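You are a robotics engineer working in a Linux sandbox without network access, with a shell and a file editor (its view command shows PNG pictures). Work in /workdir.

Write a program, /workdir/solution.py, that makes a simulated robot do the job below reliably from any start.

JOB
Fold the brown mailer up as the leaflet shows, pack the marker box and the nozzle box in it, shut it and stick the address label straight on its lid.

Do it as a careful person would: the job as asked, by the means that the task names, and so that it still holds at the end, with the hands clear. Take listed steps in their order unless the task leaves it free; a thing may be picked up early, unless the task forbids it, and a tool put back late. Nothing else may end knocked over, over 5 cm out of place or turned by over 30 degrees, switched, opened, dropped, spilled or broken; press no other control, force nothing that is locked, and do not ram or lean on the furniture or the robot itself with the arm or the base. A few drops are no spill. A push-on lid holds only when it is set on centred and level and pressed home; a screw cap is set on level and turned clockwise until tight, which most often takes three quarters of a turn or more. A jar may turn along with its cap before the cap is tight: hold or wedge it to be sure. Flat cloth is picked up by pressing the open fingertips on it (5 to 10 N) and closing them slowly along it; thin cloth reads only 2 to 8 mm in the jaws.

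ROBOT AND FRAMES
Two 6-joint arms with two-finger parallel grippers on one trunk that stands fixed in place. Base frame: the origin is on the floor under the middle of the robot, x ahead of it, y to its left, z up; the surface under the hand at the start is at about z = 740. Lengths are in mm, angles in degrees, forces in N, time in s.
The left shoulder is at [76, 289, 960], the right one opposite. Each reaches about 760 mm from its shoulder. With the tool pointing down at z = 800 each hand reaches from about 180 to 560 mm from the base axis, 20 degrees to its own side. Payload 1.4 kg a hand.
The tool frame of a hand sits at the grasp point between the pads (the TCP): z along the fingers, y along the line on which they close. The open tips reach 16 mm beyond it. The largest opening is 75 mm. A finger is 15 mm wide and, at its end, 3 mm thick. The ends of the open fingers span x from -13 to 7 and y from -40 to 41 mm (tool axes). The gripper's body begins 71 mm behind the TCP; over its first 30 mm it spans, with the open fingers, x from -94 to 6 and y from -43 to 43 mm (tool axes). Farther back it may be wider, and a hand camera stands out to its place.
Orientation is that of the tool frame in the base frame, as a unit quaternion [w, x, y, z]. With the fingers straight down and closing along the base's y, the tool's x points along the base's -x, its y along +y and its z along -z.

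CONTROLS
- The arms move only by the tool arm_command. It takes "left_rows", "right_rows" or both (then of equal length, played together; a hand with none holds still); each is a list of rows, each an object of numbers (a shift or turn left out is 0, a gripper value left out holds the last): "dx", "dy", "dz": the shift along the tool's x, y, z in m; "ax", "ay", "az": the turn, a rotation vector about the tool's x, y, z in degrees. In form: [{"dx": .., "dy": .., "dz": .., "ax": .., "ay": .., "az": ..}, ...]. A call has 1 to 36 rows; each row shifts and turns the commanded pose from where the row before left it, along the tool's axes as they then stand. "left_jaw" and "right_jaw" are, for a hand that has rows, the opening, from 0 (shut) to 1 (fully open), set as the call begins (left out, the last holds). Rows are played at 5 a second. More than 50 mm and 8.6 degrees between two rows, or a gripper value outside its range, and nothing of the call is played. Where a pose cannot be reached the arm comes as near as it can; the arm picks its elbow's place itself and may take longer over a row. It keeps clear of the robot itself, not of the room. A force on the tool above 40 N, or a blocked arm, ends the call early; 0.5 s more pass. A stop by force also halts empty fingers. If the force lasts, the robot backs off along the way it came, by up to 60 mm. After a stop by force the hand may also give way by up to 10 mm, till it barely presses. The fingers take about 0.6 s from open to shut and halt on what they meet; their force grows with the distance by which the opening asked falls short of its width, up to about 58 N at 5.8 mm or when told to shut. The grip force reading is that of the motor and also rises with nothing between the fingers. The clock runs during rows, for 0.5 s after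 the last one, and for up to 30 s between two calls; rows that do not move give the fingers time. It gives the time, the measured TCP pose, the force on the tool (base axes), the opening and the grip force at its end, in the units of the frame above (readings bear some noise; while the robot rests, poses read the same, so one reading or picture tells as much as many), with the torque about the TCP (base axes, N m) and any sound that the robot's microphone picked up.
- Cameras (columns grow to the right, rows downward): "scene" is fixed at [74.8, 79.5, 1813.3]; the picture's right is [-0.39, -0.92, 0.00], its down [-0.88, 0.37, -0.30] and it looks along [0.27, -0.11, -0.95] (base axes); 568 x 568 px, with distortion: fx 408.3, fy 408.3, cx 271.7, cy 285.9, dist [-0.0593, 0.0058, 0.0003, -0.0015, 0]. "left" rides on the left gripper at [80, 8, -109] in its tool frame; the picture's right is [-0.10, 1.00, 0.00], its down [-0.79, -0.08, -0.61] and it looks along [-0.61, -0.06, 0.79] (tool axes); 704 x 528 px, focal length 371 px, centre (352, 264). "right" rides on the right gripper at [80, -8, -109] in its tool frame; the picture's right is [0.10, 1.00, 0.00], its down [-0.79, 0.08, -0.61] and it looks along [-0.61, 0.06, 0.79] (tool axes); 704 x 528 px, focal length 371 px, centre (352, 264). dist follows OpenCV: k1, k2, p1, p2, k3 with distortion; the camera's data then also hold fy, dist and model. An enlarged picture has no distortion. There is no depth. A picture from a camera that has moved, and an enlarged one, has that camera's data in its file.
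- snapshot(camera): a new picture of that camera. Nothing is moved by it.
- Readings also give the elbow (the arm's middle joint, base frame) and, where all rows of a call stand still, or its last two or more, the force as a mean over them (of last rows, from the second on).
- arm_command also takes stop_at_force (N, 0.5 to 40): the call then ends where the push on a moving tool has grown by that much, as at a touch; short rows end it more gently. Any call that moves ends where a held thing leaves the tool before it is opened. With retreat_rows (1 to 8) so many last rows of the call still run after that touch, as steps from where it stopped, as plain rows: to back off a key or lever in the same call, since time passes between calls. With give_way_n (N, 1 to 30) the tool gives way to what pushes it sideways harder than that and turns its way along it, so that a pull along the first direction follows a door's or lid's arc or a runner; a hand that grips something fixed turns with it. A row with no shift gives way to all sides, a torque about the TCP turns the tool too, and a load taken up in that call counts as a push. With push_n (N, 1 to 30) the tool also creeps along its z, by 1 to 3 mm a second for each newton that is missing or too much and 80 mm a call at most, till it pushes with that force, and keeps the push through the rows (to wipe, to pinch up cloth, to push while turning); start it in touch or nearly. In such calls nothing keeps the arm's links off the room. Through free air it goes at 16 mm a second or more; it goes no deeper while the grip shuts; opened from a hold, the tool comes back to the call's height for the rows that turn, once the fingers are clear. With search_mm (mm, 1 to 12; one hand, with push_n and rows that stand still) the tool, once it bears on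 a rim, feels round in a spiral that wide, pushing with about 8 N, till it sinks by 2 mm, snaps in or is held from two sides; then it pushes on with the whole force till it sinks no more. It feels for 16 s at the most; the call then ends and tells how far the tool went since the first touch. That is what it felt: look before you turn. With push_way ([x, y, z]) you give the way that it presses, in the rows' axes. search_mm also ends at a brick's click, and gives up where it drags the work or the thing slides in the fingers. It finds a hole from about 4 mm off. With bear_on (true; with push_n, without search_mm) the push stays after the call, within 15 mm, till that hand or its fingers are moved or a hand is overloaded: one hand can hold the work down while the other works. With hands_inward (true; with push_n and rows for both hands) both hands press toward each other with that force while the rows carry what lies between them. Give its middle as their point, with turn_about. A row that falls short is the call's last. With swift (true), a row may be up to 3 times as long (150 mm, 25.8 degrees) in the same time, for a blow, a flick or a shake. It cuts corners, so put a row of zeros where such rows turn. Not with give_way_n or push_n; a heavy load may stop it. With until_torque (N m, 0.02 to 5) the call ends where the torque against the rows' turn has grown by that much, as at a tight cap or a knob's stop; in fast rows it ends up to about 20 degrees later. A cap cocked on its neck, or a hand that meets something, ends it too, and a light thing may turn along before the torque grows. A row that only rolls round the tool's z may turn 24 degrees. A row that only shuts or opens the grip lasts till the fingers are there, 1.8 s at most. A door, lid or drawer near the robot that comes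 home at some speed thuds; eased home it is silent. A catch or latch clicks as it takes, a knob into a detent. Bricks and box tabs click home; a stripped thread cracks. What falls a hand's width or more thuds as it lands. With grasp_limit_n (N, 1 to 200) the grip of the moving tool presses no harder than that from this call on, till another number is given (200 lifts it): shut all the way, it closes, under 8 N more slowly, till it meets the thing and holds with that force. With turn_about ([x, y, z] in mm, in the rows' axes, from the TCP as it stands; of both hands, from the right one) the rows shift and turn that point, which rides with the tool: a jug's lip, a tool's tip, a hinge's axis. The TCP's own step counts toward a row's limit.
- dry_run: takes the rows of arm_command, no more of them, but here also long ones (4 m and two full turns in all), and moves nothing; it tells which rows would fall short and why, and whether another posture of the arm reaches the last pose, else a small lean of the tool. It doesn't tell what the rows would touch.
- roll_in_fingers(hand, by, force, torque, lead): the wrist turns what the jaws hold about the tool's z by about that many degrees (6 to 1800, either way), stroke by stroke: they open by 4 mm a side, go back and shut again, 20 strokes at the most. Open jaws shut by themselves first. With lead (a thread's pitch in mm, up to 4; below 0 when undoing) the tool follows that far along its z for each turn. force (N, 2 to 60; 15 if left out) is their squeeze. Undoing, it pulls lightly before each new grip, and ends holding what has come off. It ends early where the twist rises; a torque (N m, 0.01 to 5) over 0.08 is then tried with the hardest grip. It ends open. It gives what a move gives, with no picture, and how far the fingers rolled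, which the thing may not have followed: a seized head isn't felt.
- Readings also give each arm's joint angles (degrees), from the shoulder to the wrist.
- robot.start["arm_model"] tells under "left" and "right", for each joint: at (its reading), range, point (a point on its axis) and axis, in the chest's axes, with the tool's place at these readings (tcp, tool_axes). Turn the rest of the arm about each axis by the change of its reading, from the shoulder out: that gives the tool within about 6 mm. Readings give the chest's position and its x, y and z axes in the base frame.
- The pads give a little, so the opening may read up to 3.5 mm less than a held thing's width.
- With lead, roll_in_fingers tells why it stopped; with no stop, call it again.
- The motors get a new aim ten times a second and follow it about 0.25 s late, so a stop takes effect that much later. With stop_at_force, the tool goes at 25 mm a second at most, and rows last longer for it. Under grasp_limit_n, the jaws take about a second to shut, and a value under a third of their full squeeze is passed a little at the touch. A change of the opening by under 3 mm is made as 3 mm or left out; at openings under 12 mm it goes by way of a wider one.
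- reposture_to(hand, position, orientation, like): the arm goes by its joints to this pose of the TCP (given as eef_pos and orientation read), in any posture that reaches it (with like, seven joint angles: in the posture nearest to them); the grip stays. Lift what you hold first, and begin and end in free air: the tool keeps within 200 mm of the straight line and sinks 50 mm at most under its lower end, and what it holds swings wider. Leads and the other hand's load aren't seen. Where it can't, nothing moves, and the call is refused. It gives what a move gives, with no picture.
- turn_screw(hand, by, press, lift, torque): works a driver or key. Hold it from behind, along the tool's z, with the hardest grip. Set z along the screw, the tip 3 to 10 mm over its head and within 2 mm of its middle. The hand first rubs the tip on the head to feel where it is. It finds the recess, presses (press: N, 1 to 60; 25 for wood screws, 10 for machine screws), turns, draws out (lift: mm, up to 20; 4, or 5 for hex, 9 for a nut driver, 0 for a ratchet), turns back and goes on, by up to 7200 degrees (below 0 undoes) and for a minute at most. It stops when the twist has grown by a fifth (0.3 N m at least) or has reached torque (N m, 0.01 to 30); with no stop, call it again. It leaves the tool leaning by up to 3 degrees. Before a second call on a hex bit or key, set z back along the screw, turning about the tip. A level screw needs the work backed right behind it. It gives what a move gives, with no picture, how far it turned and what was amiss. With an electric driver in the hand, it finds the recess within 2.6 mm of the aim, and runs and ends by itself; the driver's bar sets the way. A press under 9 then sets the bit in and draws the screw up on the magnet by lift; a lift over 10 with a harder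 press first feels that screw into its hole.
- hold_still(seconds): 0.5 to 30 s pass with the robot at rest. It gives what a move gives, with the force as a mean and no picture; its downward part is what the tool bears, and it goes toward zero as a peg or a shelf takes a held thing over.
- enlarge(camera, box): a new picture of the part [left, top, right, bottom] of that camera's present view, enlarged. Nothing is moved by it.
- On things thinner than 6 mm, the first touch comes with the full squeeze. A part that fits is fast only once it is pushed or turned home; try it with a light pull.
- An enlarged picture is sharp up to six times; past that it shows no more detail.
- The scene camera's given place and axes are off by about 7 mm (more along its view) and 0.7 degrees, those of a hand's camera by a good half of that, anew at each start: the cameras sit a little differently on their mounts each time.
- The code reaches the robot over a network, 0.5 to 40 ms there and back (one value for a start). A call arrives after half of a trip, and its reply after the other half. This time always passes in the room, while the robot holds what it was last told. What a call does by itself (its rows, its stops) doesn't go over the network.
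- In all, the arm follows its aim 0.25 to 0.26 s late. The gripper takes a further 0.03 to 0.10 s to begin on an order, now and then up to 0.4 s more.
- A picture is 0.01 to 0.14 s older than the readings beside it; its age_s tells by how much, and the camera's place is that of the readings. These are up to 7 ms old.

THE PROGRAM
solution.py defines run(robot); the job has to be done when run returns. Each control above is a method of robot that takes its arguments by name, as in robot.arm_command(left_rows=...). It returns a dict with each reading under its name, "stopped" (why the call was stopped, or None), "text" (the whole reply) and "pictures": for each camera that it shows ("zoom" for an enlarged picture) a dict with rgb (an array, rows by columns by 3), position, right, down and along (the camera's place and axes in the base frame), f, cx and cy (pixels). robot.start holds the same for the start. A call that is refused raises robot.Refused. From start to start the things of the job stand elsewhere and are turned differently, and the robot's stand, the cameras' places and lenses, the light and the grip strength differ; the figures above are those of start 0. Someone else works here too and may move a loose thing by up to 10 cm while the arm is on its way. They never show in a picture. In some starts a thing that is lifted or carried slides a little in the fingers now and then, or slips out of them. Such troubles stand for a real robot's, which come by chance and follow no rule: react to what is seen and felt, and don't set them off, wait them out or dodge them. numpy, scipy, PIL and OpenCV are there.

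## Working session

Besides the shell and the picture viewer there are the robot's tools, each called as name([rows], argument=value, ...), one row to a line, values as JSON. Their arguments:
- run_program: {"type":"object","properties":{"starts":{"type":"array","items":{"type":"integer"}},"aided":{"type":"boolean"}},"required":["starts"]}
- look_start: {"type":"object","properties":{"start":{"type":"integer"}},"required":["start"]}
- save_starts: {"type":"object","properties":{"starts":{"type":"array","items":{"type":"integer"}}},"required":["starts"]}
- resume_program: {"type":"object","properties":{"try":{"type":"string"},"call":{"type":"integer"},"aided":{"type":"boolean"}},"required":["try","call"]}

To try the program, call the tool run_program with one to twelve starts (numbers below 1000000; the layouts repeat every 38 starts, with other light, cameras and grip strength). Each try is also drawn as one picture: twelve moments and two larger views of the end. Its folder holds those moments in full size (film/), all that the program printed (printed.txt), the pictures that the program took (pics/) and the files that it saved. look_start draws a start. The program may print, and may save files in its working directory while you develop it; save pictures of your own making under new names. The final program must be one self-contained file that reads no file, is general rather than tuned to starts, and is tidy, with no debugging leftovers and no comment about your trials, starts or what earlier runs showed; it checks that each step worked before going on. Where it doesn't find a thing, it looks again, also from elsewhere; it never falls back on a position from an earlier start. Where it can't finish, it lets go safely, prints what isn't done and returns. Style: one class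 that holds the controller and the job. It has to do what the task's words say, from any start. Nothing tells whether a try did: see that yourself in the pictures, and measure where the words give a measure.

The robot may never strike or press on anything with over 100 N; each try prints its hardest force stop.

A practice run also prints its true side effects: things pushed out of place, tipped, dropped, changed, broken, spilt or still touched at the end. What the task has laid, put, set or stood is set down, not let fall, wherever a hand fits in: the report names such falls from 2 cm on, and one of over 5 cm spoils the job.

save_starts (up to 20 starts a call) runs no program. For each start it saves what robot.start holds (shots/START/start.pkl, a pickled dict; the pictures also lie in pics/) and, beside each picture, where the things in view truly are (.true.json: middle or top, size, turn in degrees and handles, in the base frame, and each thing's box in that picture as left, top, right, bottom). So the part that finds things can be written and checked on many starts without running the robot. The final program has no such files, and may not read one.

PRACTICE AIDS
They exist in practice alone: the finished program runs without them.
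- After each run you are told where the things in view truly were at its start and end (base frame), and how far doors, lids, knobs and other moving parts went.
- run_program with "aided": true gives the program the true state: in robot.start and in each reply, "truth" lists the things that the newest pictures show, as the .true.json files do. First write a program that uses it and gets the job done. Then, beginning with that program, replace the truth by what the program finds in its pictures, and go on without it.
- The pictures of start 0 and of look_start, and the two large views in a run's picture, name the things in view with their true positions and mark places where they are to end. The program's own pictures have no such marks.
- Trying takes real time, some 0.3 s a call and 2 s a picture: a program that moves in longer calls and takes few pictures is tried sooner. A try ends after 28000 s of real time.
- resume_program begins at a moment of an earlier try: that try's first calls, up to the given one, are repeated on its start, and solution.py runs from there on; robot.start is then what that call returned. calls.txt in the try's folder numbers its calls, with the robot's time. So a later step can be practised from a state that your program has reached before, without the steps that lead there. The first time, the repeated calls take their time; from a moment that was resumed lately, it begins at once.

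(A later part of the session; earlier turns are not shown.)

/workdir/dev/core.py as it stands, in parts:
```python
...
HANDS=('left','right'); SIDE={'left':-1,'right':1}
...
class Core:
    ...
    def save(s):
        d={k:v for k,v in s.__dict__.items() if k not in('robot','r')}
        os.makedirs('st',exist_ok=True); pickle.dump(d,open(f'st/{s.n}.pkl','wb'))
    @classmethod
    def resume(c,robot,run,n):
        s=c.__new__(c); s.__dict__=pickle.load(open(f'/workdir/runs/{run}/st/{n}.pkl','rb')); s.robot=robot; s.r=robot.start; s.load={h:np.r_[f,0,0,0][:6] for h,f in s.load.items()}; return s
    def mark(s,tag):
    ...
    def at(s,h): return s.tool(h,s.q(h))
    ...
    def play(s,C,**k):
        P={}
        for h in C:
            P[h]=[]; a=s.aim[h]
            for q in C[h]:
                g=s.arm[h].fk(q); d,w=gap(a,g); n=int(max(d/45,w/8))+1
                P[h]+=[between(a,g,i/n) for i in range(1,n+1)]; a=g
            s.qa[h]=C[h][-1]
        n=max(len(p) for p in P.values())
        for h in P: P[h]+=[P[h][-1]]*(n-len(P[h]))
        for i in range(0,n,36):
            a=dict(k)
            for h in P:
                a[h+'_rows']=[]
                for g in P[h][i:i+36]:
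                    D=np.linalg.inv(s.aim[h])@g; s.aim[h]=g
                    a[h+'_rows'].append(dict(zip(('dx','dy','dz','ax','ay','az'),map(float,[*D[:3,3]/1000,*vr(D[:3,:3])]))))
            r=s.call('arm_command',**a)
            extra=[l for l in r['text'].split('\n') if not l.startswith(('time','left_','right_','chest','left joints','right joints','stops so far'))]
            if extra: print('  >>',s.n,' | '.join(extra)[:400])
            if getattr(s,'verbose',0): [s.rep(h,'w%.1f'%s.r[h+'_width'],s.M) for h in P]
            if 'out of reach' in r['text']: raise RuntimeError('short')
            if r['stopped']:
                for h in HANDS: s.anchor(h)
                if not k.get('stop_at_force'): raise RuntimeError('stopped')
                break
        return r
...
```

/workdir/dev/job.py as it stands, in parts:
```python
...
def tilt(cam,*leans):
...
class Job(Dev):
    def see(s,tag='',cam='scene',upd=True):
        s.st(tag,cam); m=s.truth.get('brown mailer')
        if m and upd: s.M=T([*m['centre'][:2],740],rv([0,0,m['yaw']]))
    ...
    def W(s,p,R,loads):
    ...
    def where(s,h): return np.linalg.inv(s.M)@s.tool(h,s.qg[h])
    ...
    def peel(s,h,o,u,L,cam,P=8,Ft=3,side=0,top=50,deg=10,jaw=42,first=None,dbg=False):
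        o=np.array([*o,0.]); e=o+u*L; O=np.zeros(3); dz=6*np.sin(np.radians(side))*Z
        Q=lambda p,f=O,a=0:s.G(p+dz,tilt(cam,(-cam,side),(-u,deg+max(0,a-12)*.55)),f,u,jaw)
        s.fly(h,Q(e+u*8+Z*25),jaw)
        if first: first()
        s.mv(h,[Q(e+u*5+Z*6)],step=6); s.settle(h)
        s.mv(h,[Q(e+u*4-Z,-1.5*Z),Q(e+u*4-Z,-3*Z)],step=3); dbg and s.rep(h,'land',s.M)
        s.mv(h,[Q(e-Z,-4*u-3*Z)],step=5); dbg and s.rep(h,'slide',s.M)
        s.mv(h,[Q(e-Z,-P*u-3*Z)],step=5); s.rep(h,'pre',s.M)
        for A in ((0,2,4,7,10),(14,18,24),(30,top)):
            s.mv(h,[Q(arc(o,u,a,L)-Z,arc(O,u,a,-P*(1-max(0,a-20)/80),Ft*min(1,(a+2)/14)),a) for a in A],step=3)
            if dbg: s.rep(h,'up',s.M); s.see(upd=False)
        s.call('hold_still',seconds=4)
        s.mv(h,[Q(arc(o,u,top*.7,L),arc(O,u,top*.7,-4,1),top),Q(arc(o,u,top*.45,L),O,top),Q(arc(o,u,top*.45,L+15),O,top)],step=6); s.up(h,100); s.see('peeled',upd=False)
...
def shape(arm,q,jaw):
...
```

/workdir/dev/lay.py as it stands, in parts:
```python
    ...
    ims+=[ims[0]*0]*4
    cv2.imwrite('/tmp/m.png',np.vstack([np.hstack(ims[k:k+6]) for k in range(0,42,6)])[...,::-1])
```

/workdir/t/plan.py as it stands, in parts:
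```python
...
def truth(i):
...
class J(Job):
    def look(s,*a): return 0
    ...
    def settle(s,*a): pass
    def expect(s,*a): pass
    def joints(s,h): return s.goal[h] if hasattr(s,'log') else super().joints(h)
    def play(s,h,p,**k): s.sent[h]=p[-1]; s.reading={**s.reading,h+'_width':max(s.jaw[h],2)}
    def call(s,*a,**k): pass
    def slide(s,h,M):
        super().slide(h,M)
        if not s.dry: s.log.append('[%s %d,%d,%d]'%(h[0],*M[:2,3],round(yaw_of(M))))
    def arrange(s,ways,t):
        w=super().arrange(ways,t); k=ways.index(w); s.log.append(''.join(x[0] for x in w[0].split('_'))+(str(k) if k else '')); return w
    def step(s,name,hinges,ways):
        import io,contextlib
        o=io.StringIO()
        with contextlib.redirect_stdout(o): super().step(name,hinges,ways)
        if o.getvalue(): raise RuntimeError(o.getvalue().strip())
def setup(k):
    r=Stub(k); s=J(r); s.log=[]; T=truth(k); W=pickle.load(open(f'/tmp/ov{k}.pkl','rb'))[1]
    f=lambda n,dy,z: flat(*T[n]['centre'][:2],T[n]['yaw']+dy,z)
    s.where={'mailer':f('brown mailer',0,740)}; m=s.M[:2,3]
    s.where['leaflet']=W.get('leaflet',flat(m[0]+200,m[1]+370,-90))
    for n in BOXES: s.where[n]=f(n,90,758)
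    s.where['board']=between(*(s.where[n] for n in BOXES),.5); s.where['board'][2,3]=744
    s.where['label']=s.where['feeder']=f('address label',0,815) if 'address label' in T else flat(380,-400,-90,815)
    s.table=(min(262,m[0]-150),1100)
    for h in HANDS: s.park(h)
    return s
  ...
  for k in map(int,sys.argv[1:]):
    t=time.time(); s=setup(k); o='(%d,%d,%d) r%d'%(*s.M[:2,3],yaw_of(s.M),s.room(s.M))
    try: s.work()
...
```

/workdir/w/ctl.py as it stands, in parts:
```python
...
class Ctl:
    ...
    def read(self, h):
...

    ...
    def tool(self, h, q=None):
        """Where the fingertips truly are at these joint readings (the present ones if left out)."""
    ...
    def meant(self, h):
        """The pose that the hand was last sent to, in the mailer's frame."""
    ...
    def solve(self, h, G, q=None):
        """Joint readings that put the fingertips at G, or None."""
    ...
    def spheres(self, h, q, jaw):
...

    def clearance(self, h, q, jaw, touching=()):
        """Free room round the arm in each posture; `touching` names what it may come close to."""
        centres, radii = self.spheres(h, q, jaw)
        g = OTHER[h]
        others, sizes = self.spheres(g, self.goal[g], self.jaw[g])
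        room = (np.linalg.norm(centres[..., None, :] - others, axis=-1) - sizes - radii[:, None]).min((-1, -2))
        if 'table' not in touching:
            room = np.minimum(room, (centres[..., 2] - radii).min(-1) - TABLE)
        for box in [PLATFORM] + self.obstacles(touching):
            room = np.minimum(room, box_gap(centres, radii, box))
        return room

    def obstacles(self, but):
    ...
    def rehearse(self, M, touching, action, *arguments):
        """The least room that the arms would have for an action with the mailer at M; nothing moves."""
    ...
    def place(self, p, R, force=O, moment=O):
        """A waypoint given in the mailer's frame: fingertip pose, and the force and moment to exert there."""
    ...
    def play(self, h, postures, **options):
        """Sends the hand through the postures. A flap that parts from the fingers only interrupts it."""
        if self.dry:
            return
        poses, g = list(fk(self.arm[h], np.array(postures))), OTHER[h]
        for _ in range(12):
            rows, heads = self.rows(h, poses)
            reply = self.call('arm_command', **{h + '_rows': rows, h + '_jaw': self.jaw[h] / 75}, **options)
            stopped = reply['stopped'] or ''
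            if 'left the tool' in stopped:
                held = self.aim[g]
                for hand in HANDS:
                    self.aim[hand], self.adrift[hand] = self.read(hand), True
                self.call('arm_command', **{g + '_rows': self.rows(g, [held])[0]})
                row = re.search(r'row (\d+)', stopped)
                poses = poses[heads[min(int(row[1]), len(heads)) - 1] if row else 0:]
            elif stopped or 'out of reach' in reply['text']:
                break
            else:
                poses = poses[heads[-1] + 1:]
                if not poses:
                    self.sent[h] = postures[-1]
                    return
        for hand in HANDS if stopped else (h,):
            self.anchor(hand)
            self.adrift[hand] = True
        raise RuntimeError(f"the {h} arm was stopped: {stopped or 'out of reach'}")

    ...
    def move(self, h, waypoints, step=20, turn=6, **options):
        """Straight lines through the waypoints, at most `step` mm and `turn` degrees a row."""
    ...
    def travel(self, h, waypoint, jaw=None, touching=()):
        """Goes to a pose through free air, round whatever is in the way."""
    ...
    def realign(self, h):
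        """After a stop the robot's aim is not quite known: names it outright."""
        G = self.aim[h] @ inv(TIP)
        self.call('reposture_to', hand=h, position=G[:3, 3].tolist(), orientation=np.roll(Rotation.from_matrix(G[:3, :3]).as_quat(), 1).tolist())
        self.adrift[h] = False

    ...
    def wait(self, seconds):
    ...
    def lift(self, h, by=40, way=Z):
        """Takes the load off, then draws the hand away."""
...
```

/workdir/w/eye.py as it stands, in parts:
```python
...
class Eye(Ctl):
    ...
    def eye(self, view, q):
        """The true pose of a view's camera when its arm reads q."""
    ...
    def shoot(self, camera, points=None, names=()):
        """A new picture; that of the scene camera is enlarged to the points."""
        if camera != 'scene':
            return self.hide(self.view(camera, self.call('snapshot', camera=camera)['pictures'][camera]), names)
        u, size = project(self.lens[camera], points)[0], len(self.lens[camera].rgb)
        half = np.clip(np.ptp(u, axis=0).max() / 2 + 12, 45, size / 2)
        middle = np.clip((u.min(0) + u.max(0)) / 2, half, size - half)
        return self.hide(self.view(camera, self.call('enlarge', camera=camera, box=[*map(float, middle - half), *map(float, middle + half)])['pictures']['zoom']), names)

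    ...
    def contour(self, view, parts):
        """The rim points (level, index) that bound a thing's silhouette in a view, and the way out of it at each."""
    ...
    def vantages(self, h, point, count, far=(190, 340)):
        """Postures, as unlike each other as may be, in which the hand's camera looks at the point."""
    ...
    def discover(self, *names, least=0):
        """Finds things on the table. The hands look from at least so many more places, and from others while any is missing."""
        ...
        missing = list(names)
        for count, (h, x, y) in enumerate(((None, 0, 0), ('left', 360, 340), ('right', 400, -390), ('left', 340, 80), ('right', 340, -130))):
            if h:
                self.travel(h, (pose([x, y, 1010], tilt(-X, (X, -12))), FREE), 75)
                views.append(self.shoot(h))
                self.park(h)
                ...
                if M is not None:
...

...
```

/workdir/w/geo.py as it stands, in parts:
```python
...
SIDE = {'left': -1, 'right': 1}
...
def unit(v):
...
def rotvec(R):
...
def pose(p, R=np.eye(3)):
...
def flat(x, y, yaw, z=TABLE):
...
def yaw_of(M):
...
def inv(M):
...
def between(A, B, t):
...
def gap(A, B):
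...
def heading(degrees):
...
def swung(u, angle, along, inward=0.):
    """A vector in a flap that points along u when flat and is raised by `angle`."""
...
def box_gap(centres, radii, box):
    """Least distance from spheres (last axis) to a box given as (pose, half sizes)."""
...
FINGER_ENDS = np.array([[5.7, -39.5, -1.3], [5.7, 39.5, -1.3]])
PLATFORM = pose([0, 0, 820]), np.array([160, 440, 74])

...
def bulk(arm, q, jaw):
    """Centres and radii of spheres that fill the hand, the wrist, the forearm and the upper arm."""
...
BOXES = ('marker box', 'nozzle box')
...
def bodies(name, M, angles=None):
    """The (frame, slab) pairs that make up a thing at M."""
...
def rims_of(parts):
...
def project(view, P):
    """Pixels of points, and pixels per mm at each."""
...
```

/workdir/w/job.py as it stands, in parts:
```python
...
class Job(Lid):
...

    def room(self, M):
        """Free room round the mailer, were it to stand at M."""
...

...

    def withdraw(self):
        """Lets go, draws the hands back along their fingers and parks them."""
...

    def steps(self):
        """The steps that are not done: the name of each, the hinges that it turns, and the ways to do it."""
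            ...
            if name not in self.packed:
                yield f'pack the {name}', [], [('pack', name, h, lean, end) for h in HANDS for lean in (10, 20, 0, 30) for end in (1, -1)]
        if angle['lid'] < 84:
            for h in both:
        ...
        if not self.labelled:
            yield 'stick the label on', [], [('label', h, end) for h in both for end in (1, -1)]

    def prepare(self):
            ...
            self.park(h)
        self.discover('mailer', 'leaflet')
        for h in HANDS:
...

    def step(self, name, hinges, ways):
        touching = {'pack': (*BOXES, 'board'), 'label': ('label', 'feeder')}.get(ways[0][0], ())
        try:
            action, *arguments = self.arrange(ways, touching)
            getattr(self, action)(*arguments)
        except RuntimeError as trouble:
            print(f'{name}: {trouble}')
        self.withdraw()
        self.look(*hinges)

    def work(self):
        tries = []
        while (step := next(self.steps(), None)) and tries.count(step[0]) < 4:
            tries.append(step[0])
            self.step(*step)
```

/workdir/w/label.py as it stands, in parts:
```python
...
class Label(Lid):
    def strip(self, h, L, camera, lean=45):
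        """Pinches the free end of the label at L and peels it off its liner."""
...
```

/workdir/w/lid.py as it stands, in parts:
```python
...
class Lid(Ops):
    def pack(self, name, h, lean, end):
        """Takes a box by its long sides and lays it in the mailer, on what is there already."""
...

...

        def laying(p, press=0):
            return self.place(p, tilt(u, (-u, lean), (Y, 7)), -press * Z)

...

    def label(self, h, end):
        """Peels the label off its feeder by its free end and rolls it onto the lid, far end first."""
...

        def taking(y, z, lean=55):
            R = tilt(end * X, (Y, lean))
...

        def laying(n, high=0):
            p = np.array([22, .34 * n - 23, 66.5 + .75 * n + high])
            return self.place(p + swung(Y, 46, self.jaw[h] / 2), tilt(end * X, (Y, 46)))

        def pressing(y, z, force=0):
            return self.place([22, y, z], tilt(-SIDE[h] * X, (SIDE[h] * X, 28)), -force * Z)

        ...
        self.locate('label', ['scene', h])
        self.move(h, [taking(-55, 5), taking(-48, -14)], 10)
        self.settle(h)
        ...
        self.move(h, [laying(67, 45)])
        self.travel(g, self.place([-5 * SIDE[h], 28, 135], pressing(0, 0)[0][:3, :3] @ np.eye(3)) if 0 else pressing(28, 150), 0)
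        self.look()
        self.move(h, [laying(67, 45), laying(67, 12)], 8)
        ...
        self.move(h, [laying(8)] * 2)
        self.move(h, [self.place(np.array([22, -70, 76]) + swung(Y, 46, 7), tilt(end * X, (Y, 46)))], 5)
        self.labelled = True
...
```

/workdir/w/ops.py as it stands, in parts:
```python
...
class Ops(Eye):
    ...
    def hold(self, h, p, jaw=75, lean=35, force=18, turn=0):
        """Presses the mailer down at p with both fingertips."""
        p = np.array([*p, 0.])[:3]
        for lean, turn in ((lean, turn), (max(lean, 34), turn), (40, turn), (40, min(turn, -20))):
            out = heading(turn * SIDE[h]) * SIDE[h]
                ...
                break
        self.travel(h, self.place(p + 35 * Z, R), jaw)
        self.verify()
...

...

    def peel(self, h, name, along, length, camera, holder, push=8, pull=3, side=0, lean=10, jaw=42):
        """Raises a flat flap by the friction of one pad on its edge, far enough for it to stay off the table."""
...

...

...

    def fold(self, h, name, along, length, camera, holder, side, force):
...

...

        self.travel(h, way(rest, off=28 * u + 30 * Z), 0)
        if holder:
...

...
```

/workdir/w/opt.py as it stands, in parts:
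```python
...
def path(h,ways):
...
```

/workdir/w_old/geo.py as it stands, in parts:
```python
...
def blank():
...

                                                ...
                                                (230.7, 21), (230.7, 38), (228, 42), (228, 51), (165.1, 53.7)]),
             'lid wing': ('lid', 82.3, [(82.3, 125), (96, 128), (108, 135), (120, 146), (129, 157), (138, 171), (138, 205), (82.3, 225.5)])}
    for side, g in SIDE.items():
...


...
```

```bash
cd /workdir && python - <<'E'
s=open('w/ops.py').read()
i=s.index("    def slide("); j=s.index("    def peel")
s=s[:i]+'''    def slide(self, name, M, h, turn):
        """Slides a thing to M under two fingertips, pushing on for as long as they lag."""
        if name in BOXES:
            self.hold(h, put(inv(self.M) @ self.where[name], 7 * Z), 30, 35, 6, turn)
        else:
            self.hold(h, (0, 8, 63 if self.angles['lid'] > 80 else 20 * len(self.packed)), 50 if self.packed else 75, 35, 9, turn)
        held, pressed = (M @ inv(self.where[name]) @ G for G in (self.tool(h, self.goal[h]), self.tool(h)))
        self.where[name], weight = M, self.load[h]
        for push in [weight.copy()] * 6:
            self.move(h, [(held, push.copy())], 10, 3)
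            lag, turn = (pressed - self.tool(h))[:2, 3], rotvec(pressed[:3, :3] @ self.tool(h)[:3, :3].T)[2]
            if np.linalg.norm(lag) < 3 and abs(turn) < 1:
                break
            push[[0, 1, 5]] = np.clip(push[[0, 1, 5]] + np.r_[.14 * lag, 80 * turn], [-8, -8, -500], [8, 8, 500])
        self.move(h, [(held, weight)], 10)
        self.lift(h)

'''+s[j:]
s=s.replace("off=28 * u + 30 * Z","off=14 * u + 30 * Z")
open('w/ops.py','w').write(s)

s=open('w/lid.py').read()
i=s.index("    def pack("); j=s.index("        def laying(p, press")
s=s[:i]+'''    def grasp(self, name, lean, end, high):
        camera = end * self.where[name][:3, 0]
        return pose(self.where[name][:3, 3] + (high - 5) * Z, tilt(camera, (-camera, lean)))

    def pack(self, name, h, lean, end):
        """Takes a box by its long sides and lays it in the mailer, on what is there already."""
        u, floor = SIDE[h] * X, 2 * MID + 20 * len(self.packed)

        def taking(high):
            return self.grasp(name, lean, end, high), FREE

'''+s[j:]
s=s.replace("def label(self, h, end):","def label(self, h, end, lean):").replace("def taking(y, z, lean=55):","def taking(y, z):")
s=s.replace("        self.travel(g, self.place([-5 * SIDE[h], 28, 135], pressing(0, 0)[0][:3, :3] @ np.eye(3)) if 0 else pressing(28, 150), 0)\n","        self.travel(g, pressing(28, 150), 0)\n")
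s=s.replace("swung(Y, 46, ","swung(Y, lean - 9, ").replace("(Y, 46)))\n\n        def pressing","(Y, lean - 9)))\n\n        def pressing").replace("tilt(end * X, (Y, 46)))], 5)","tilt(end * X, (Y, lean - 9)))], 5)")
s=s.replace("[taking(-55, 5), taking(-48, -14)]","[taking(-53, 5), taking(-46, -14)]")
open('w/lid.py','w').write(s)

s=open('w/job.py').read()
i=s.index("    def room("); j=s.index("    def withdraw")
s=s[:i]+'''    def room(self, M, points):
        """Free room round these points of the mailer, were it to stand at M."""
        P = put(M, points)
        feet = P[(points[:, 2] < 5) & (np.abs(points[:, 0]) < 95)]
        return min(feet[:, 0].min() - self.table[0] - 15, *(box_gap(P, 0, (F, np.maximum(half, 10))) for F, half in self.obstacles(['mailer'])))

    def slides(self, name, M):
        """The ways in which a hand could slide a thing to M."""
        turns = range(-150, -29, 15) if name in BOXES else (-75, -60, -90) if self.locked else (-75, -40, 0, 35)
        ways = [('slide', name, M, h, turn) for h in sorted(HANDS, key=lambda h: SIDE[h] * (M + self.where[name])[1, 3]) for turn in turns]
        return (way for way in ways if self.rehearse(self.M, (*BOXES, 'board') * (name in BOXES), *way) > 0)

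    def arrange(self, ways, touching):
        """The first of these ways that is open where the mailer stands; else a way to slide it to where one is."""
        points = rims_of(bodies('mailer', np.eye(4), self.angles))[0, ::2]
        here, best = self.room(self.M, points), (0, None)
        for way in ways * bool(here > -2):
            if self.rehearse(self.M, touching, *way) > 0:
                return way
        spots = [(x, y, yaw) for x in range(350, 491, 15) for y in range(-240, 121, 15) for yaw in range(-125, -54, 5)]
        spots.sort(key=lambda p: np.linalg.norm((np.array(p) - (395, 0, -90)) * (1.5, .6, 4)))
        tried = np.zeros((1, 3))
        for spot in spots:
            M = flat(*spot)
            room = self.room(M, points)
            if room > best[0] and np.linalg.norm((tried - spot) * (1, .6, 3), axis=1).min() > 16 + len(tried) / 5:
                tried = np.r_[tried, [spot]]
                if min(self.room(between(self.M, M, t), points) for t in np.linspace(0, 1, 9)) > min(0, here) - 6:
                    room = min(room, max(self.rehearse(M, touching, *way) for way in ways))
                    if room > best[0] and (way := next(self.slides('mailer', M), None)):
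                        best = room, way
            if best[0] > 10 - len(tried) / 6 and best[1] or len(tried) > 100:
                break
        self.expect(best[1], 'there is no place for the mailer')
        return best[1]

    def packings(self, name):
        """The ways to pack a box; or, if no hand reaches it as it lies, a way to turn it toward the nearer shoulder."""
        ways = [('pack', name, h, lean, end) for h in HANDS for lean in (10, 20, 0, 30) for end in (1, -1)
                if all(self.solve(h, self.grasp(name, lean, end, high)) is not None for high in (0, 80))]
        if ways:
            return ways[:4]
        B = self.where[name]
        away = unit((B[:3, 3] - self.arm['left' if B[1, 3] > 0 else 'right'].points[1]) * [1, 1, 0])
        turn = (np.degrees(np.arctan2(away[1], away[0])) - yaw_of(B) + 90) % 180 - 90
        return [next(self.slides(name, pose(-15 * away) @ B @ flat(0, 0, np.clip(turn, -50, 50), 0)), ('slide', name, B, 'left', 0))]

'''+s[j:]
s=s.replace("[('pack', name, h, lean, end) for h in HANDS for lean in (10, 20, 0, 30) for end in (1, -1)]\n        if angle","self.packings(name)\n        if angle")
s=s.replace("[('label', h, end) for h in both for end in (1, -1)]","[('label', 'right', end, lean) for lean in (55, 46) for end in (1, -1)]")
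i=s.index("    def step(self")
s=s[:i]+'''    def step(self, name, hinges, ways):
        """Tries a step, or what has to go before it. Tells what was tried."""
        action = ways[0][0]
        try:
            action, *arguments = self.arrange(ways, ('label', 'feeder') if action == 'label' else (*BOXES, 'board') * (action in ('pack', 'slide')))
            getattr(self, action)(*arguments)
        except RuntimeError as trouble:
            print(f'Trouble while trying to {name}: {trouble}.')
        self.withdraw()
        self.look(*hinges * (action != 'slide'))
        return action

    def work(self):
        tries = []
        while step := next(self.steps(), None):
            tries.append((step[0], self.step(*step)))
            if tries.count(tries[-1]) > 4:
                return
'''
open('w/job.py','w').write(s)
s=open('t/plan.py').read()
s=s.replace("""    def slide(s,h,M):
        super().slide(h,M)
        if not s.dry: s.log.append('[%s %d,%d,%d]'%(h[0],*M[:2,3],round(yaw_of(M))))
""","")
s=s.replace("k=ways.index(w); s.log.append(''.join(x[0] for x in w[0].split('_'))+(str(k) if k else '')); return w","""k=0 if w[0]=='slide' else ways.index(w)
        s.log.append('[%s%s%d %d,%d,%d]'%(w[1][:4]*(w[1]!='mailer'),w[3][0],w[4],*w[2][:2,3],round(yaw_of(w[2]))) if w[0]=='slide' else ''.join(x[0] for x in w[0].split('_'))+(str(k) if k else '')); return w""")
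s=s.replace("with contextlib.redirect_stdout(o): super().step(name,hinges,ways)","with contextlib.redirect_stdout(o): a=super().step(name,hinges,ways)").replace("raise RuntimeError(o.getvalue().strip())","raise RuntimeError(o.getvalue().strip())\n        return a")
s=s.replace("o='(%d,%d,%d) r%d'%(*s.M[:2,3],yaw_of(s.M),s.room(s.M))","o='(%d,%d,%d)'%(*s.M[:2,3],yaw_of(s.M))")
open('t/plan.py','w').write(s)
E
(timeout 280 python t/plan.py 1 4 5 13 18 35 > /tmp/c1.txt 2>&1 &  timeout 280 python t/plan.py 25 31 32 16 30 > /tmp/c2.txt 2>&1; wait; cat /tmp/c1.txt /tmp/c2.txt)
```

```text
1 (477,57,-64) fw [l-75 395,0,-90] be be fe fe bw sw sw p [nozzl-135 582,468,167] p w w c s l 11s
4 (272,5,-93) [r0 395,-45,-95] fw be be fe [r-75 380,0,-100] fe bw sw [l-75 395,30,-90] sw p p w [l-75 395,-15,-85] w c s [r-75 425,-75,-80] l1 29s
5 (365,-44,-100) [r-75 395,-30,-95] fw be be fe [r-75 365,-15,-100] fe bw sw [l-75 395,30,-90] sw p p w w c s [r-75 425,-75,-80] l1 23s
13 (287,113,-102) [l-40 395,60,-95] fw be be fe [l-75 380,75,-100] fe bw sw [l-75 395,90,-70] sw p p [l-75 395,0,-90] w [r-75 395,-15,-85] w c s [r-75 425,-75,-80] l1 36s
18 (278,24,-101) [l-40 395,0,-90] fw be be fe [l-75 365,30,-100] fe bw sw [l-75 395,90,-95] sw p1 p1 w [l-75 380,-45,-85] w c s [r-75 425,-75,-80] l1 28s
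35 (408,-31,-90) fw be be fe [r-75 395,-45,-95] fe bw sw [r-75 395,30,-90] sw p p w w c s l 11s
25 (470,5,-96) [l-75 410,0,-90] fw be be fe fe bw sw sw [markl-105 638,350,-26] p p1 w w c s l 12s
Traceback (most recent call last):
  File "/workdir/t/plan.py", line 40, in <module>
    try: s.work()
         ~~~~~~^^
  File "/workdir/w/job.py", line 120, in work
    tries.append((step[0], self.step(*step)))
                           ~~~~~~~~~^^^^^^^
  File "/workdir/t/plan.py", line 23, in step
    with contextlib.redirect_stdout(o): a=super().step(name,hinges,ways)
                                          ~~~~~~~~~~~~^^^^^^^^^^^^^^^^^^
  File "/workdir/w/job.py", line 109, in step
    action, *arguments = self.arrange(ways, ('label', 'feeder') if action == 'label' else (*BOXES, 'board') * (action in ('pack', 'slide')))
                         ~~~~~~~~~~~~^^^^^^^^^^^^^^^^^^^^^^^^^^^^^^^^^^^^^^^^^^^^^^^^^^^^^^^^^^^^^^^^^^^^^^^^^^^^^^^^^^^^^^^^^^^^^^^^^^^^^^^
  File "/workdir/t/plan.py", line 18, in arrange
    w=super().arrange(ways,t); k=0 if w[0]=='slide' else ways.index(w)
                                      ~^^^
TypeError: 'NoneType' object is not subscriptable
```

```bash
cd /workdir && python - <<'E'
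s=open('w/ctl.py').read()
s=s.replace('''    def clearance(self, h, q, jaw, touching=()):
        """Free room round the arm in each posture; `touching` names what it may come close to."""
        centres, radii = self.spheres(h, q, jaw)
''','''    def clearance(self, h, q, jaw, touching=()):
        """Free room round the arm in each posture; `touching` names what it may come close to, or its 'fingers'."""
        centres, radii = self.spheres(h, q, jaw)
        if 'fingers' in touching:
            centres, radii = np.delete(centres, FINGERS, -2), np.delete(radii, FINGERS)
''')
open('w/ctl.py','w').write(s)
s=open('w/geo.py').read()
s=s.replace("PLATFORM = pose","FINGERS = slice(13, 29)                          # among the spheres of bulk()\nPLATFORM = pose")
open('w/geo.py','w').write(s)
s=open('w/ops.py').read()
i=s.index("        p = np.array([*p, 0.])[:3]\n"); j=s.index("        self.travel(h, self.place(p + 35 * Z, R), jaw)")
s=s[:i]+'''        p, best = np.array([*p, 0.])[:3], (-99, np.eye(3))
        for more, round_by in ((0, 0), (9, 0), (15, -20), (0, -30), (-14, 0), (0, 30), (-14, -40), (15, -55)):
            out = heading((turn + round_by) * SIDE[h]) * SIDE[h]
            R = tilt(out, (-out, min(lean + more, 40)))
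            low, high = (self.solve(h, self.M @ pose(P, R)) for P in (p, p + 35 * Z - 10 * out))
            room = -99 if low is None or high is None else self.clearance(h, low, jaw, ['fingers'])
            if room > best[0] + 4 and best[0] < 6:
                best = room, R
        R = best[1]
'''+s[j:]
s=s.replace("            room = -99 if low is None or high is None else self.clearance(h, low, jaw, ['fingers'])\n            if room > best[0] + 4 and best[0] < 6:\n                best = room, R\n",
"            room = -99 if low is None or high is None else self.clearance(h, low, jaw, ['fingers'])\n            best = (room, R) if room > best[0] + 4 else best\n            if best[0] > 6:\n                break\n")
open('w/ops.py','w').write(s)
s=open('t/plan.py').read()
s=s.replace("    def expect(s,*a): pass\n","    def expect(s,f,t):\n        if 'place' in t: super().expect(f,t)\n")
open('t/plan.py','w').write(s)
E
(timeout 280 python t/plan.py 31 35 4 > /tmp/c1.txt 2>&1 &  timeout 280 python t/plan.py 32 30 > /tmp/c2.txt 2>&1; wait; cat /tmp/c1.txt /tmp/c2.txt)
```

```text
31 (325,-120,-73) [r-40 395,-120,-95] fw be [r-75 350,-120,-85] be fe [r-75 380,-105,-95] fe bw sw [r-75 395,0,-90] sw p p w [l-75 380,0,-80] w c s FAIL Trouble while trying to stick the label on: there is no place for the mailer. 36s
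35 (408,-31,-90) fw be be fe [r-75 395,-45,-95] fe bw sw [r-75 395,30,-90] sw p p w w c s l 12s
4 (272,5,-93) [r0 395,-45,-95] fw be be fe fe bw sw [r-75 395,30,-90] sw p p w [l-75 395,-15,-85] w c s [r-75 425,-75,-80] l1 22s
32 (284,-226,-83) [r0 380,-180,-105] fw1 FAIL Trouble while trying to fold the right back ear: there is no place for the mailer. 15s
30 (356,-171,-113) [r-75 395,-105,-100] fw1 be [r-75 380,-120,-90] be fe [r-75 395,-105,-100] fe bw sw [r-75 395,0,-90] sw p p w [r-75 395,-15,-85] w c s [r-75 395,-15,-75] l1 24s
```

```bash
cd /workdir && cat > w/dev.py <<'E'
import os, pickle, sys, time, traceback
from geo import *
np.set_printoptions(precision=1,suppress=True,linewidth=170)
def short(n): return ''.join(w[0] for w in n.split()) if 'wing' not in n and n!='lid' else n.replace('left ','l').replace('right ','r')
class Dev:
    n=0; truth={}; T0=None; tries=2; limit=1500; verbose=False; until=None
    def log(s,*a):
        if not s.dry:
            with open('log.txt','a') as f: print(*a,file=f)
    def call(s,name,**k):
        try: r=super().call(name,**k)
        except Exception as e: s.n+=1; s.log('  REFUSED',s.n,name,str(e)[:200]); raise
        s.n+=1
        extra=[l for l in r.get('text','').split('\n') if not l.startswith(('time','left_','right_','chest','left joints','right joints','stops so far'))]
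        if extra and name in('arm_command','hold_still','reposture_to'): s.log('  >>',s.n,' | '.join(extra)[:200])
        if name in('snapshot','enlarge'): s.truth={**s.truth,**{t['name'].replace('brown mailer ','').replace('lid wing','wing'):t for t in r.get('truth',[])}}
        return r
    def true(s,name='brown mailer',dy=0):
        t=s.truth.get(name)
        if t is None or s.T0 is None: return None
        return s.T0@flat(*t['centre'][:2],t['yaw']+dy,t['centre'][2])
    def err(s,M,name='brown mailer',dy=0):
        T=s.true(name,dy)
        if T is None: return '?'
        E=inv(T)@M; return '(%.0f,%.0f,%.1f)'%(*E[:2,3],(yaw_of(E)+90)%180-90)+(' tilt %d'%s.truth[name]['tilt'] if s.truth[name]['tilt'] else '')
    def views(s,name,*a,**k):
        s.V=super().views(name,*a,**k); return s.V
    def fit(s,*a,**k):
        f=super().fit(*a,**k); s.fits=getattr(s,'fits',[])[-3:]+['%.2f/%d'%(f.share,f.met)]; return f
    def keep(s,tag,name=None):
        os.makedirs('ov',exist_ok=True)
        if s.V: cv2.imwrite(f'ov/{s.n}.jpg',np.hstack([overlay(s,v,name,size=400,tag=f'{s.n} {tag} {v.camera}') for v in s.V])[...,::-1])
        V=[SimpleNamespace(**{**vars(v),'rgb':cv2.imencode('.jpg',v.rgb,[1,95])[1],'hidden':cv2.imencode('.png',v.hidden)[1]}) for v in s.V]
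        pickle.dump(dict(V=V,truth=s.truth,T0=s.T0,before=s.before,where=s.where,angles=s.angles,tag=tag),open(f'ov/{s.n}.pkl','wb'))
    def look(s,*hinges):
        if s.dry: return 0
        s.truth={}; s.fits=[]; s.before=(dict(s.where),dict(s.angles),hinges); t=time.process_time(); d=super().look(*hinges); tag=sys._getframe(1).f_code.co_name
        if tag=='verify': tag=sys._getframe(2).f_code.co_name
        A=' '.join('%s %d/%d'%(short(n),s.angles[n],t['now']) for n,t in s.truth.items() if n in s.angles and 'now' in t and (n in hinges or abs(t['now']-s.angles[n])>5))
        A+=''.join(' %s %d/?'%(short(n),s.angles[n]) for n in hinges if n not in s.truth)
        s.log('  look',s.n,tag,''.join(v.camera[0] for v in s.V),'moved %.0f'%d,'M(%d,%d,%d)'%(*s.M[:2,3],yaw_of(s.M)),'err',s.err(s.M),*s.fits,A,'%.1fs'%(time.process_time()-t)); s.keep(tag,'mailer'); return d
    def locate(s,name,cameras):
        if s.dry: return
        s.truth={}; s.fits=[]; s.before=(dict(s.where),dict(s.angles),())
        try: super().locate(name,cameras)
        finally:
            s.log('  locate',s.n,name,''.join(v.camera[0] for v in s.V),'moved %.0f %.0f'%gap(s.before[0][name],s.where[name]),'err',s.err(s.where[name],*(('address label',0) if name=='label' else (name,90))),*s.fits); s.keep('locate',name)
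    def grip(s,h,*a,**k):
        w=super().grip(h,*a,**k)
        if a[0]==0: s.log('  grip',s.n,h[0],w)
        return w
    def move(s,h,*a,**k):
        super().move(h,*a,**k)
        if s.verbose and not s.dry:
            f=sys._getframe(1); s.log('    ',s.n,f.f_code.co_name,f.f_lineno,h[0],'at',s.at(h)[:3,3],'lag',(s.meant(h)-s.at(h))[:3,3],'w',s.reading[h+'_width'])
    def calibrate(s):
        super().calibrate(); t=s.truth.get('brown mailer')
        if t: s.T0=s.M@inv(flat(*t['centre'][:2],t['yaw']))
        s.log('cal',s.n,'M',s.M[:2,3],round(yaw_of(s.M)),'table',np.array(s.table),'res',np.sort(np.linalg.norm(s.res[36:-8].reshape(-1,6),axis=1))[[-1,-2,-3,-10]],len(s.res[36:-8])//6,'tips',np.abs(s.res[-8:]).max().round(1))
    def adjust(s,*a):
        s.res=super().adjust(*a); return s.res
    def discover(s,*names,**k):
        s.V=[]; s.before=(dict(s.where),dict(s.angles),())
        try: super().discover(*names,**k)
        finally:
            s.log('discover',s.n,*[f"{short(n)} {s.where[n][:2,3].round()} {yaw_of(s.where[n]):.0f} "+(s.err(s.where[n],*(('address label',0) if n=='label' else (n,90))) if n in('label',*BOXES) else '') for n in names if n in s.where]); s.keep('discover')
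    def find(s,views,*a,**k):
        s.V=views; return super().find(views,*a,**k)
    def arrange(s,ways,t):
        t0=time.process_time(); w=super().arrange(ways,t)
        s.log('  way',*[('(%d,%d,%d)'%(*x[:2,3],round(yaw_of(x))) if isinstance(x,np.ndarray) else x) for x in w],'%.0fs'%(time.process_time()-t0)); return w
    def withdraw(s):
        e=sys.exc_info()[1]; super().withdraw()
    def expect(s,fact,trouble):
        if not fact: s.log('  !!',s.n,trouble)
        super().expect(fact,trouble)
    def work(s):
        tries=[]
        while step:=next(s.steps(),None):
            s.mark(step[0])
            if time.time()-s.began>s.limit or (s.until and s.until in step[0]): s.log('STOP'); return
            tries.append((step[0],s.step(*step)))
            if tries.count(tries[-1])>=s.tries+(tries[-1][1]=='slide') and (next(s.steps(),None) or [0])[0]==step[0]: s.mark('GAVE UP'); return
        s.mark('DONE')
    def save(s):
        os.makedirs('st',exist_ok=True); pickle.dump({k:v for k,v in s.__dict__.items() if k not in('robot','V','reading')},open(f'st/{s.n}.pkl','wb'))
    def mark(s,tag): s.wait(.5); s.save(); s.log('==',s.n,tag,'t=%d real=%d cpu=%d'%(s.reading['time'],time.time()-s.began,time.process_time()))
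    @classmethod
    def resume(c,robot,run,n):
        s=c.__new__(c); s.__dict__=pickle.load(open(f'/workdir/runs/{run}/st/{n}.pkl','rb')); s.robot=robot; s.reading=robot.start; s.began=time.time()
        for k in('tries','limit','verbose','until'): s.__dict__.pop(k,None)
        return s
    @classmethod
    def main(c,robot,run=None,n=None):
        import contextlib
        if run: s=c.resume(robot,run,n)
        else: s=c(robot); s.began=time.time()
        class Out:
            def write(o,t):
                if t.strip(): s.log('  PRINT',t.strip())
            def flush(o): pass
        with contextlib.redirect_stdout(Out()):
            try:
                if not run: s.prepare()
                s.work()
            except Exception: s.log(traceback.format_exc()[-900:])
def overlay(s,v,name=None,M=None,angles=None,size=None,tag=''):
    im=v.rgb.copy(); im[cv2.morphologyEx(v.hidden,cv2.MORPH_GRADIENT,np.ones((2,2),'u1'))>0]=(255,0,255)
    for nm in ([name] if name else s.where):
        if nm not in s.where: continue
        parts=bodies(nm,s.where[nm] if M is None else M,angles or s.angles); l,i,o=s.contour(v,parts)
        for u in project(v,rims_of(parts)[l,i])[0]: cv2.circle(im,(u*8).round().astype(int).tolist(),10,(0,255,0),-1,cv2.LINE_AA,3)
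    if size: im=cv2.resize(im,(int(size*im.shape[1]/im.shape[0]),size),interpolation=cv2.INTER_AREA)
    cv2.putText(im,tag,(3,14),0,.5,(255,255,0),1); return im
def sheet(ims,cols,out='/tmp/m.png'):
    h=max(i.shape[0] for i in ims); w=max(i.shape[1] for i in ims); W=np.zeros((h*((len(ims)-1)//cols+1),w*cols,3),'u1')
    for k,i in enumerate(ims): W[k//cols*h:k//cols*h+i.shape[0],k%cols*w:k%cols*w+i.shape[1]]=i
    cv2.imwrite(out,W[...,::-1])
def load(path):
    D=pickle.load(open(path,'rb'))
    for v in D['V']: v.rgb=cv2.imdecode(v.rgb,1); v.hidden=cv2.imdecode(v.hidden,0)
    return D
E
cat > solution.py <<'E'
import os; os.environ['OPENBLAS_NUM_THREADS']='1'
import sys; sys.path.insert(0,'/workdir/w')
from job import *
from dev import *
cv2.setNumThreads(1)
class J(Dev,Job): verbose=True; limit=700; until='back wall'
def run(robot): J.main(robot)
E
cat > /tmp/dry.py <<'E'
import sys,os; sys.path.insert(0,'/workdir/w'); os.makedirs('/tmp/stub',exist_ok=True); os.chdir('/tmp/stub')
from job import *
from dev import *
D=pickle.load(open('/workdir/runs/060_start35/cal.pkl','rb'))
class R:
    start=D['start']
    def __getattr__(s,n):
        def f(**k):
            r=dict(D['start']); r['stopped']=None; r['text']='time'; r['pictures']={**r['pictures'],'zoom':r['pictures']['scene']}; return r
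        return f
class J(Dev,Job):
    verbose=True
    def solve_errors(s,v): s.res=np.zeros(36+8+120); return True
    def settle(s,*a): pass
if os.path.exists('log.txt'): os.remove('log.txt')
J.main(R()); print(open('log.txt').read()[:3500])
E
timeout 250 python /tmp/dry.py | cut -c1-200
```

```text
discover 5 m [410. -37.] -94  l [576. 317.] -89 
cal 45 M [410.4 -36.5] -94 table [ 160 1100] res [0. 0. 0. 0.] 20 tips 0.0
discover 48 l [576. 317.] -89 
Traceback (most recent call last):
  File "/workdir/w/dev.py", line 104, in main
    if not run: s.prepare()
                ~~~~~~~~~^^
  File "/workdir/w/job.py", line 102, in prepare
    self.discover('leaflet', 'label', *BOXES, 'board', least=2)
    ~~~~~~~~~~~~~^^^^^^^^^^^^^^^^^^^^^^^^^^^^^^^^^^^^^^^^^^^^^^
  File "/workdir/w/dev.py", line 64, in discover
    try: super().discover(*names,**k)
         ~~~~~~~~~~~~~~~~^^^^^^^^^^^^
  File "/workdir/w/eye.py", line 168, in discover
    self.travel(h, (pose([x, y, 1010], tilt(-X, (X, -12))), FREE), 75)
    ~~~~~~~~~~~^^^^^^^^^^^^^^^^^^^^^^^^^^^^^^^^^^^^^^^^^^^^^^^^^^^^^^^
  File "/workdir/w/ctl.py", line 219, in travel
    raise RuntimeError(f'the {h} hand cannot reach {waypoint[0][:3, 3].round()}')
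RuntimeError: the left hand cannot reach [ 360.  340. 1010.]
```

```bash
cd /workdir && python - <<'E'
s=open('w/eye.py').read()
s=s.replace("""((None, 0, 0), ('left', 360, 340), ('right', 400, -390), ('left', 340, 80), ('right', 340, -130))):
            if h:
                self.travel(h, (pose([x, y, 1010], tilt(-X, (X, -12))), FREE), 75)
""","""((None, 0, 0), ('left', 460, 340), ('right', 480, -390), ('left', 380, 120), ('right', 380, -150),
                                           ('left', 350, 420), ('right', 350, -480))):
            for q in self.vantages(h, np.array([x, y, TABLE + 40]), 1, (300, 440)) if h else ():
                self.travel(h, (self.tool(h, q), FREE), 75)
""")
open('w/eye.py','w').write(s)
E
cat > /tmp/e.py <<'E'
import sys; sys.path.insert(0,'/workdir/t')
from plan import *
s=setup(35)
for h,x,y in(('left', 460, 340), ('right', 480, -390), ('left', 380, 120), ('right', 380, -150),('left', 350, 420), ('right', 350, -480)):
    for q in s.vantages(h,np.array([x,y,780]),1,(300,440)): C=s.eye(s.lens[h],q); print(h,x,y,q,s.tool(h,q)[:3,3],C[:3,3],C[:3,2]*10)
E
python /tmp/e.py; timeout 250 python /tmp/dry.py | cut -c1-200
```

```text
left 460 340 [-10.1   9.9  89.2  72.1  89.2   9.2] [370.1 345.4 980.8] [ 273.2  325.2 1092.3] [ 7.1  1.5 -6.9]
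right 480 -390 [-10.5   0.5  95.3  61.4  91.7   4.6] [ 385.1 -362.1 1005.8] [ 265.2 -337.7 1090.2] [ 8.5 -1.7 -4.9]
left 380 120 [ 26.6  -4.8 104.5  67.8  92.   -7.1] [299.7 193.  981.7] [ 212.7  251.9 1087.5] [ 6.3 -4.3 -6.5]
right 380 -150 [32.4  0.9 99.2 70.  88.  19. ] [ 284.4 -133.4  981.4] [ 193.7 -174.2 1091.8] [ 6.7  2.9 -6.8]
left 350 420 [-28.4  -7.  108.1  72.1  86.5 -24.7] [259.2 415.9 973.7] [ 162.6  419.  1087.3] [ 7.1 -0.2 -7. ]
right 350 -480 [-35.1   2.7  96.5  72.6  96.6  -5.6] [ 272.1 -479.7  985.7] [ 193.  -425.7 1099.3] [ 5.9 -3.8 -7.1]
discover 5 m [410. -37.] -94  l [576. 317.] -89 
cal 45 M [410.4 -36.5] -94 table [ 160 1100] res [0. 0. 0. 0.] 20 tips 0.0
discover 54 l [582. 311.] -84  l [ 448. -392.] -100 (4,5,-1.6) mb [399. 300.] -54 (-2,45,7.4) nb [463. 348.] -52 (9,49,9.1) b [448. 324.] -35 
== 55 raise the front wall t=0 real=12 cpu=13
  way front_wall right 0s
  look 63 hold slr moved 2 M(411,-37,-93) err (1,1,-0.1) 0.29/141 0.29/141  1.1s
     64 hold 30 l at [-163.1 -115.2  237.2] lag [ 188.1  145.2 -225.2] w 75.0
     65 hold 32 l at [-163.1 -115.2  237.2] lag [ 188.1  145.2 -233.2] w 75.0
  look 71 peel slr moved 0 M(411,-37,-93) err (1,1,-0.1) 0.29/143 0.29/141  1.1s
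     72 peel 68 r at [ 98.4 -97.1 200.8] lag [ -58.4   -8.4 -191.2] w 75.0
     73 peel 70 r at [ 98.4 -97.1 200.8] lag [ -58.4   -7.4 -198.1] w 75.0
     74 peel 71 r at [ 98.4 -97.1 200.8] lag [ -58.4   -3.4 -198.2] w 75.0
     75 peel 72 r at [ 99.6 -96.1 200.8] lag [ -59.6   11.7 -147.1] w 75.0
     77 peel 74 r at [ 99.6 -96.1 200.8] lag [ -59.6  -16.7 -130. ] w 75.0
     78 lift 259 l at [-163.1 -115.2  237.2] lag [ 188.1  145.2 -193.2] w 75.0
  look 86 hold slr moved 9 M(404,-35,-93) err (-1,-6,0.4) 0.19/93 0.25/121 fw 18/0 1.0s
     87 hold 30 l at [-162.3 -106.   237.2] lag [ 147.3  134.  -225.2] w 75.0
     88 hold 32 l at [-162.3 -106.   237.2] lag [ 147.3  134.  -233.2] w 75.0
  look 94 fold slr moved 8 M(401,-36,-90) err (0,-9,2.9) 0.27/129 0.27/130 fw 18/0 0.9s
     95 fold 92 r at [ 94.5 -92.  200.8] lag [ -26.5  -36.1 -192.8] w 75.0
     96 fold 94 r at [ 94.5 -92.  200.8] lag [ -26.4   -0.6 -160.5] w 75.0
     97 fold 97 r at [ 94.5 -92.  200.8] lag [ -26.4   15.8 -151.4] w 75.0
     98 fold 97 r at [ 94.5 -92.  200.8] lag [ -26.5   28.5 -147.9] w 75.0
     99 fold 97 r at [ 94.5 -92.  200.8] lag [ -26.4   41.7 -147.8] w 75.0
     100 fold 97 r at [ 94.5 -92.  200.8] lag [ -26.5   54.5 -151. ] w 75.0
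     101 fold 97 r at [ 94.5 -92.  200.8] lag [ -26.5   66.1 -157.4] w 75.0
     102 fold 97 r at [ 94.5 -92.  200.8] lag [ -26.5   75.7 -166.4] w 75.0
     104 fold 100 r at [ 95.7 -91.1 200.8] lag [ -27.7    5.2 -112.1] w 75.0
     105 lift 259 l at [-166.3  -97.2  237.2] lag [ 126.5  138.8 -179.7] w 75.0
  look 113 step slr moved 1 M(401,-36,-90) err (1,-9,3.2) 0.27/130 0.27/130 fw 15/0 1.2s
== 114 raise the front wall t=0 real=18 cpu=19
  way front_wall right 0s
  look 122 hold slr moved 2 M(402,-37,-90) err (2,-8,3.1) 0.26/124 0.25/119 fw 15/0 1.0s
     123 hold 30 l at [-169.8  -96.4  237.2] lag [ 154.8  124.4 -225.2] w 75.0
     124 hold 32 l at [-169.8  -96.4  237.2] lag [ 154.8  124.4 -233.2] w 75.0
  look 130 fold slr moved 1 M(402,-38,-90) err (3,-8,3.1) 0.25/122 0.25/122 fw 15/0 1.3s
     131 fold 92 r at [ 91.6 -92.9 200.8] lag [ -23.6  -35.9 -195. ] w 75.0
     132 fold 94 r at [ 91.6 -92.9 200.8] lag [ -23.6    5.9 -156.8] w 75.0
     133 fold 97 r at [ 91.6 -92.9 200.8] lag [ -23.6   16.7 -151.4] w 75.0
     134 fold 97 r at [ 91.6 -92.9 200.8] lag [ -23.6   29.4 -147.9] w 75.0
     135 fold 97 r at [ 91.6 -92.9 200.8] lag [ -23.5   42.6 -147.8] w 75.0
     136 fold 97 r at [ 91.6 -92.9 200.8] lag [ -23.6   55.4 -151. ] w 75.0
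     137 fold 97 r at [ 91.6 -92.9 200.8] lag [ -23.6   67.  -157.4] w 75.0
     138 fold 97 r at [ 91.6 -92.9 200.8] lag [ -23.6   76.7 -166.4] w 75.0
     140 fold 100 r at [ 92.9 -92.  200.8] lag [ -24.9    6.1 -112.1] w 75.0
     141 lift 259 l at [-169.2  -97.3  237.2] lag [ 128.   134.6 -179.7] w 75.0
  look 149 step slr moved 2 M(401,
```

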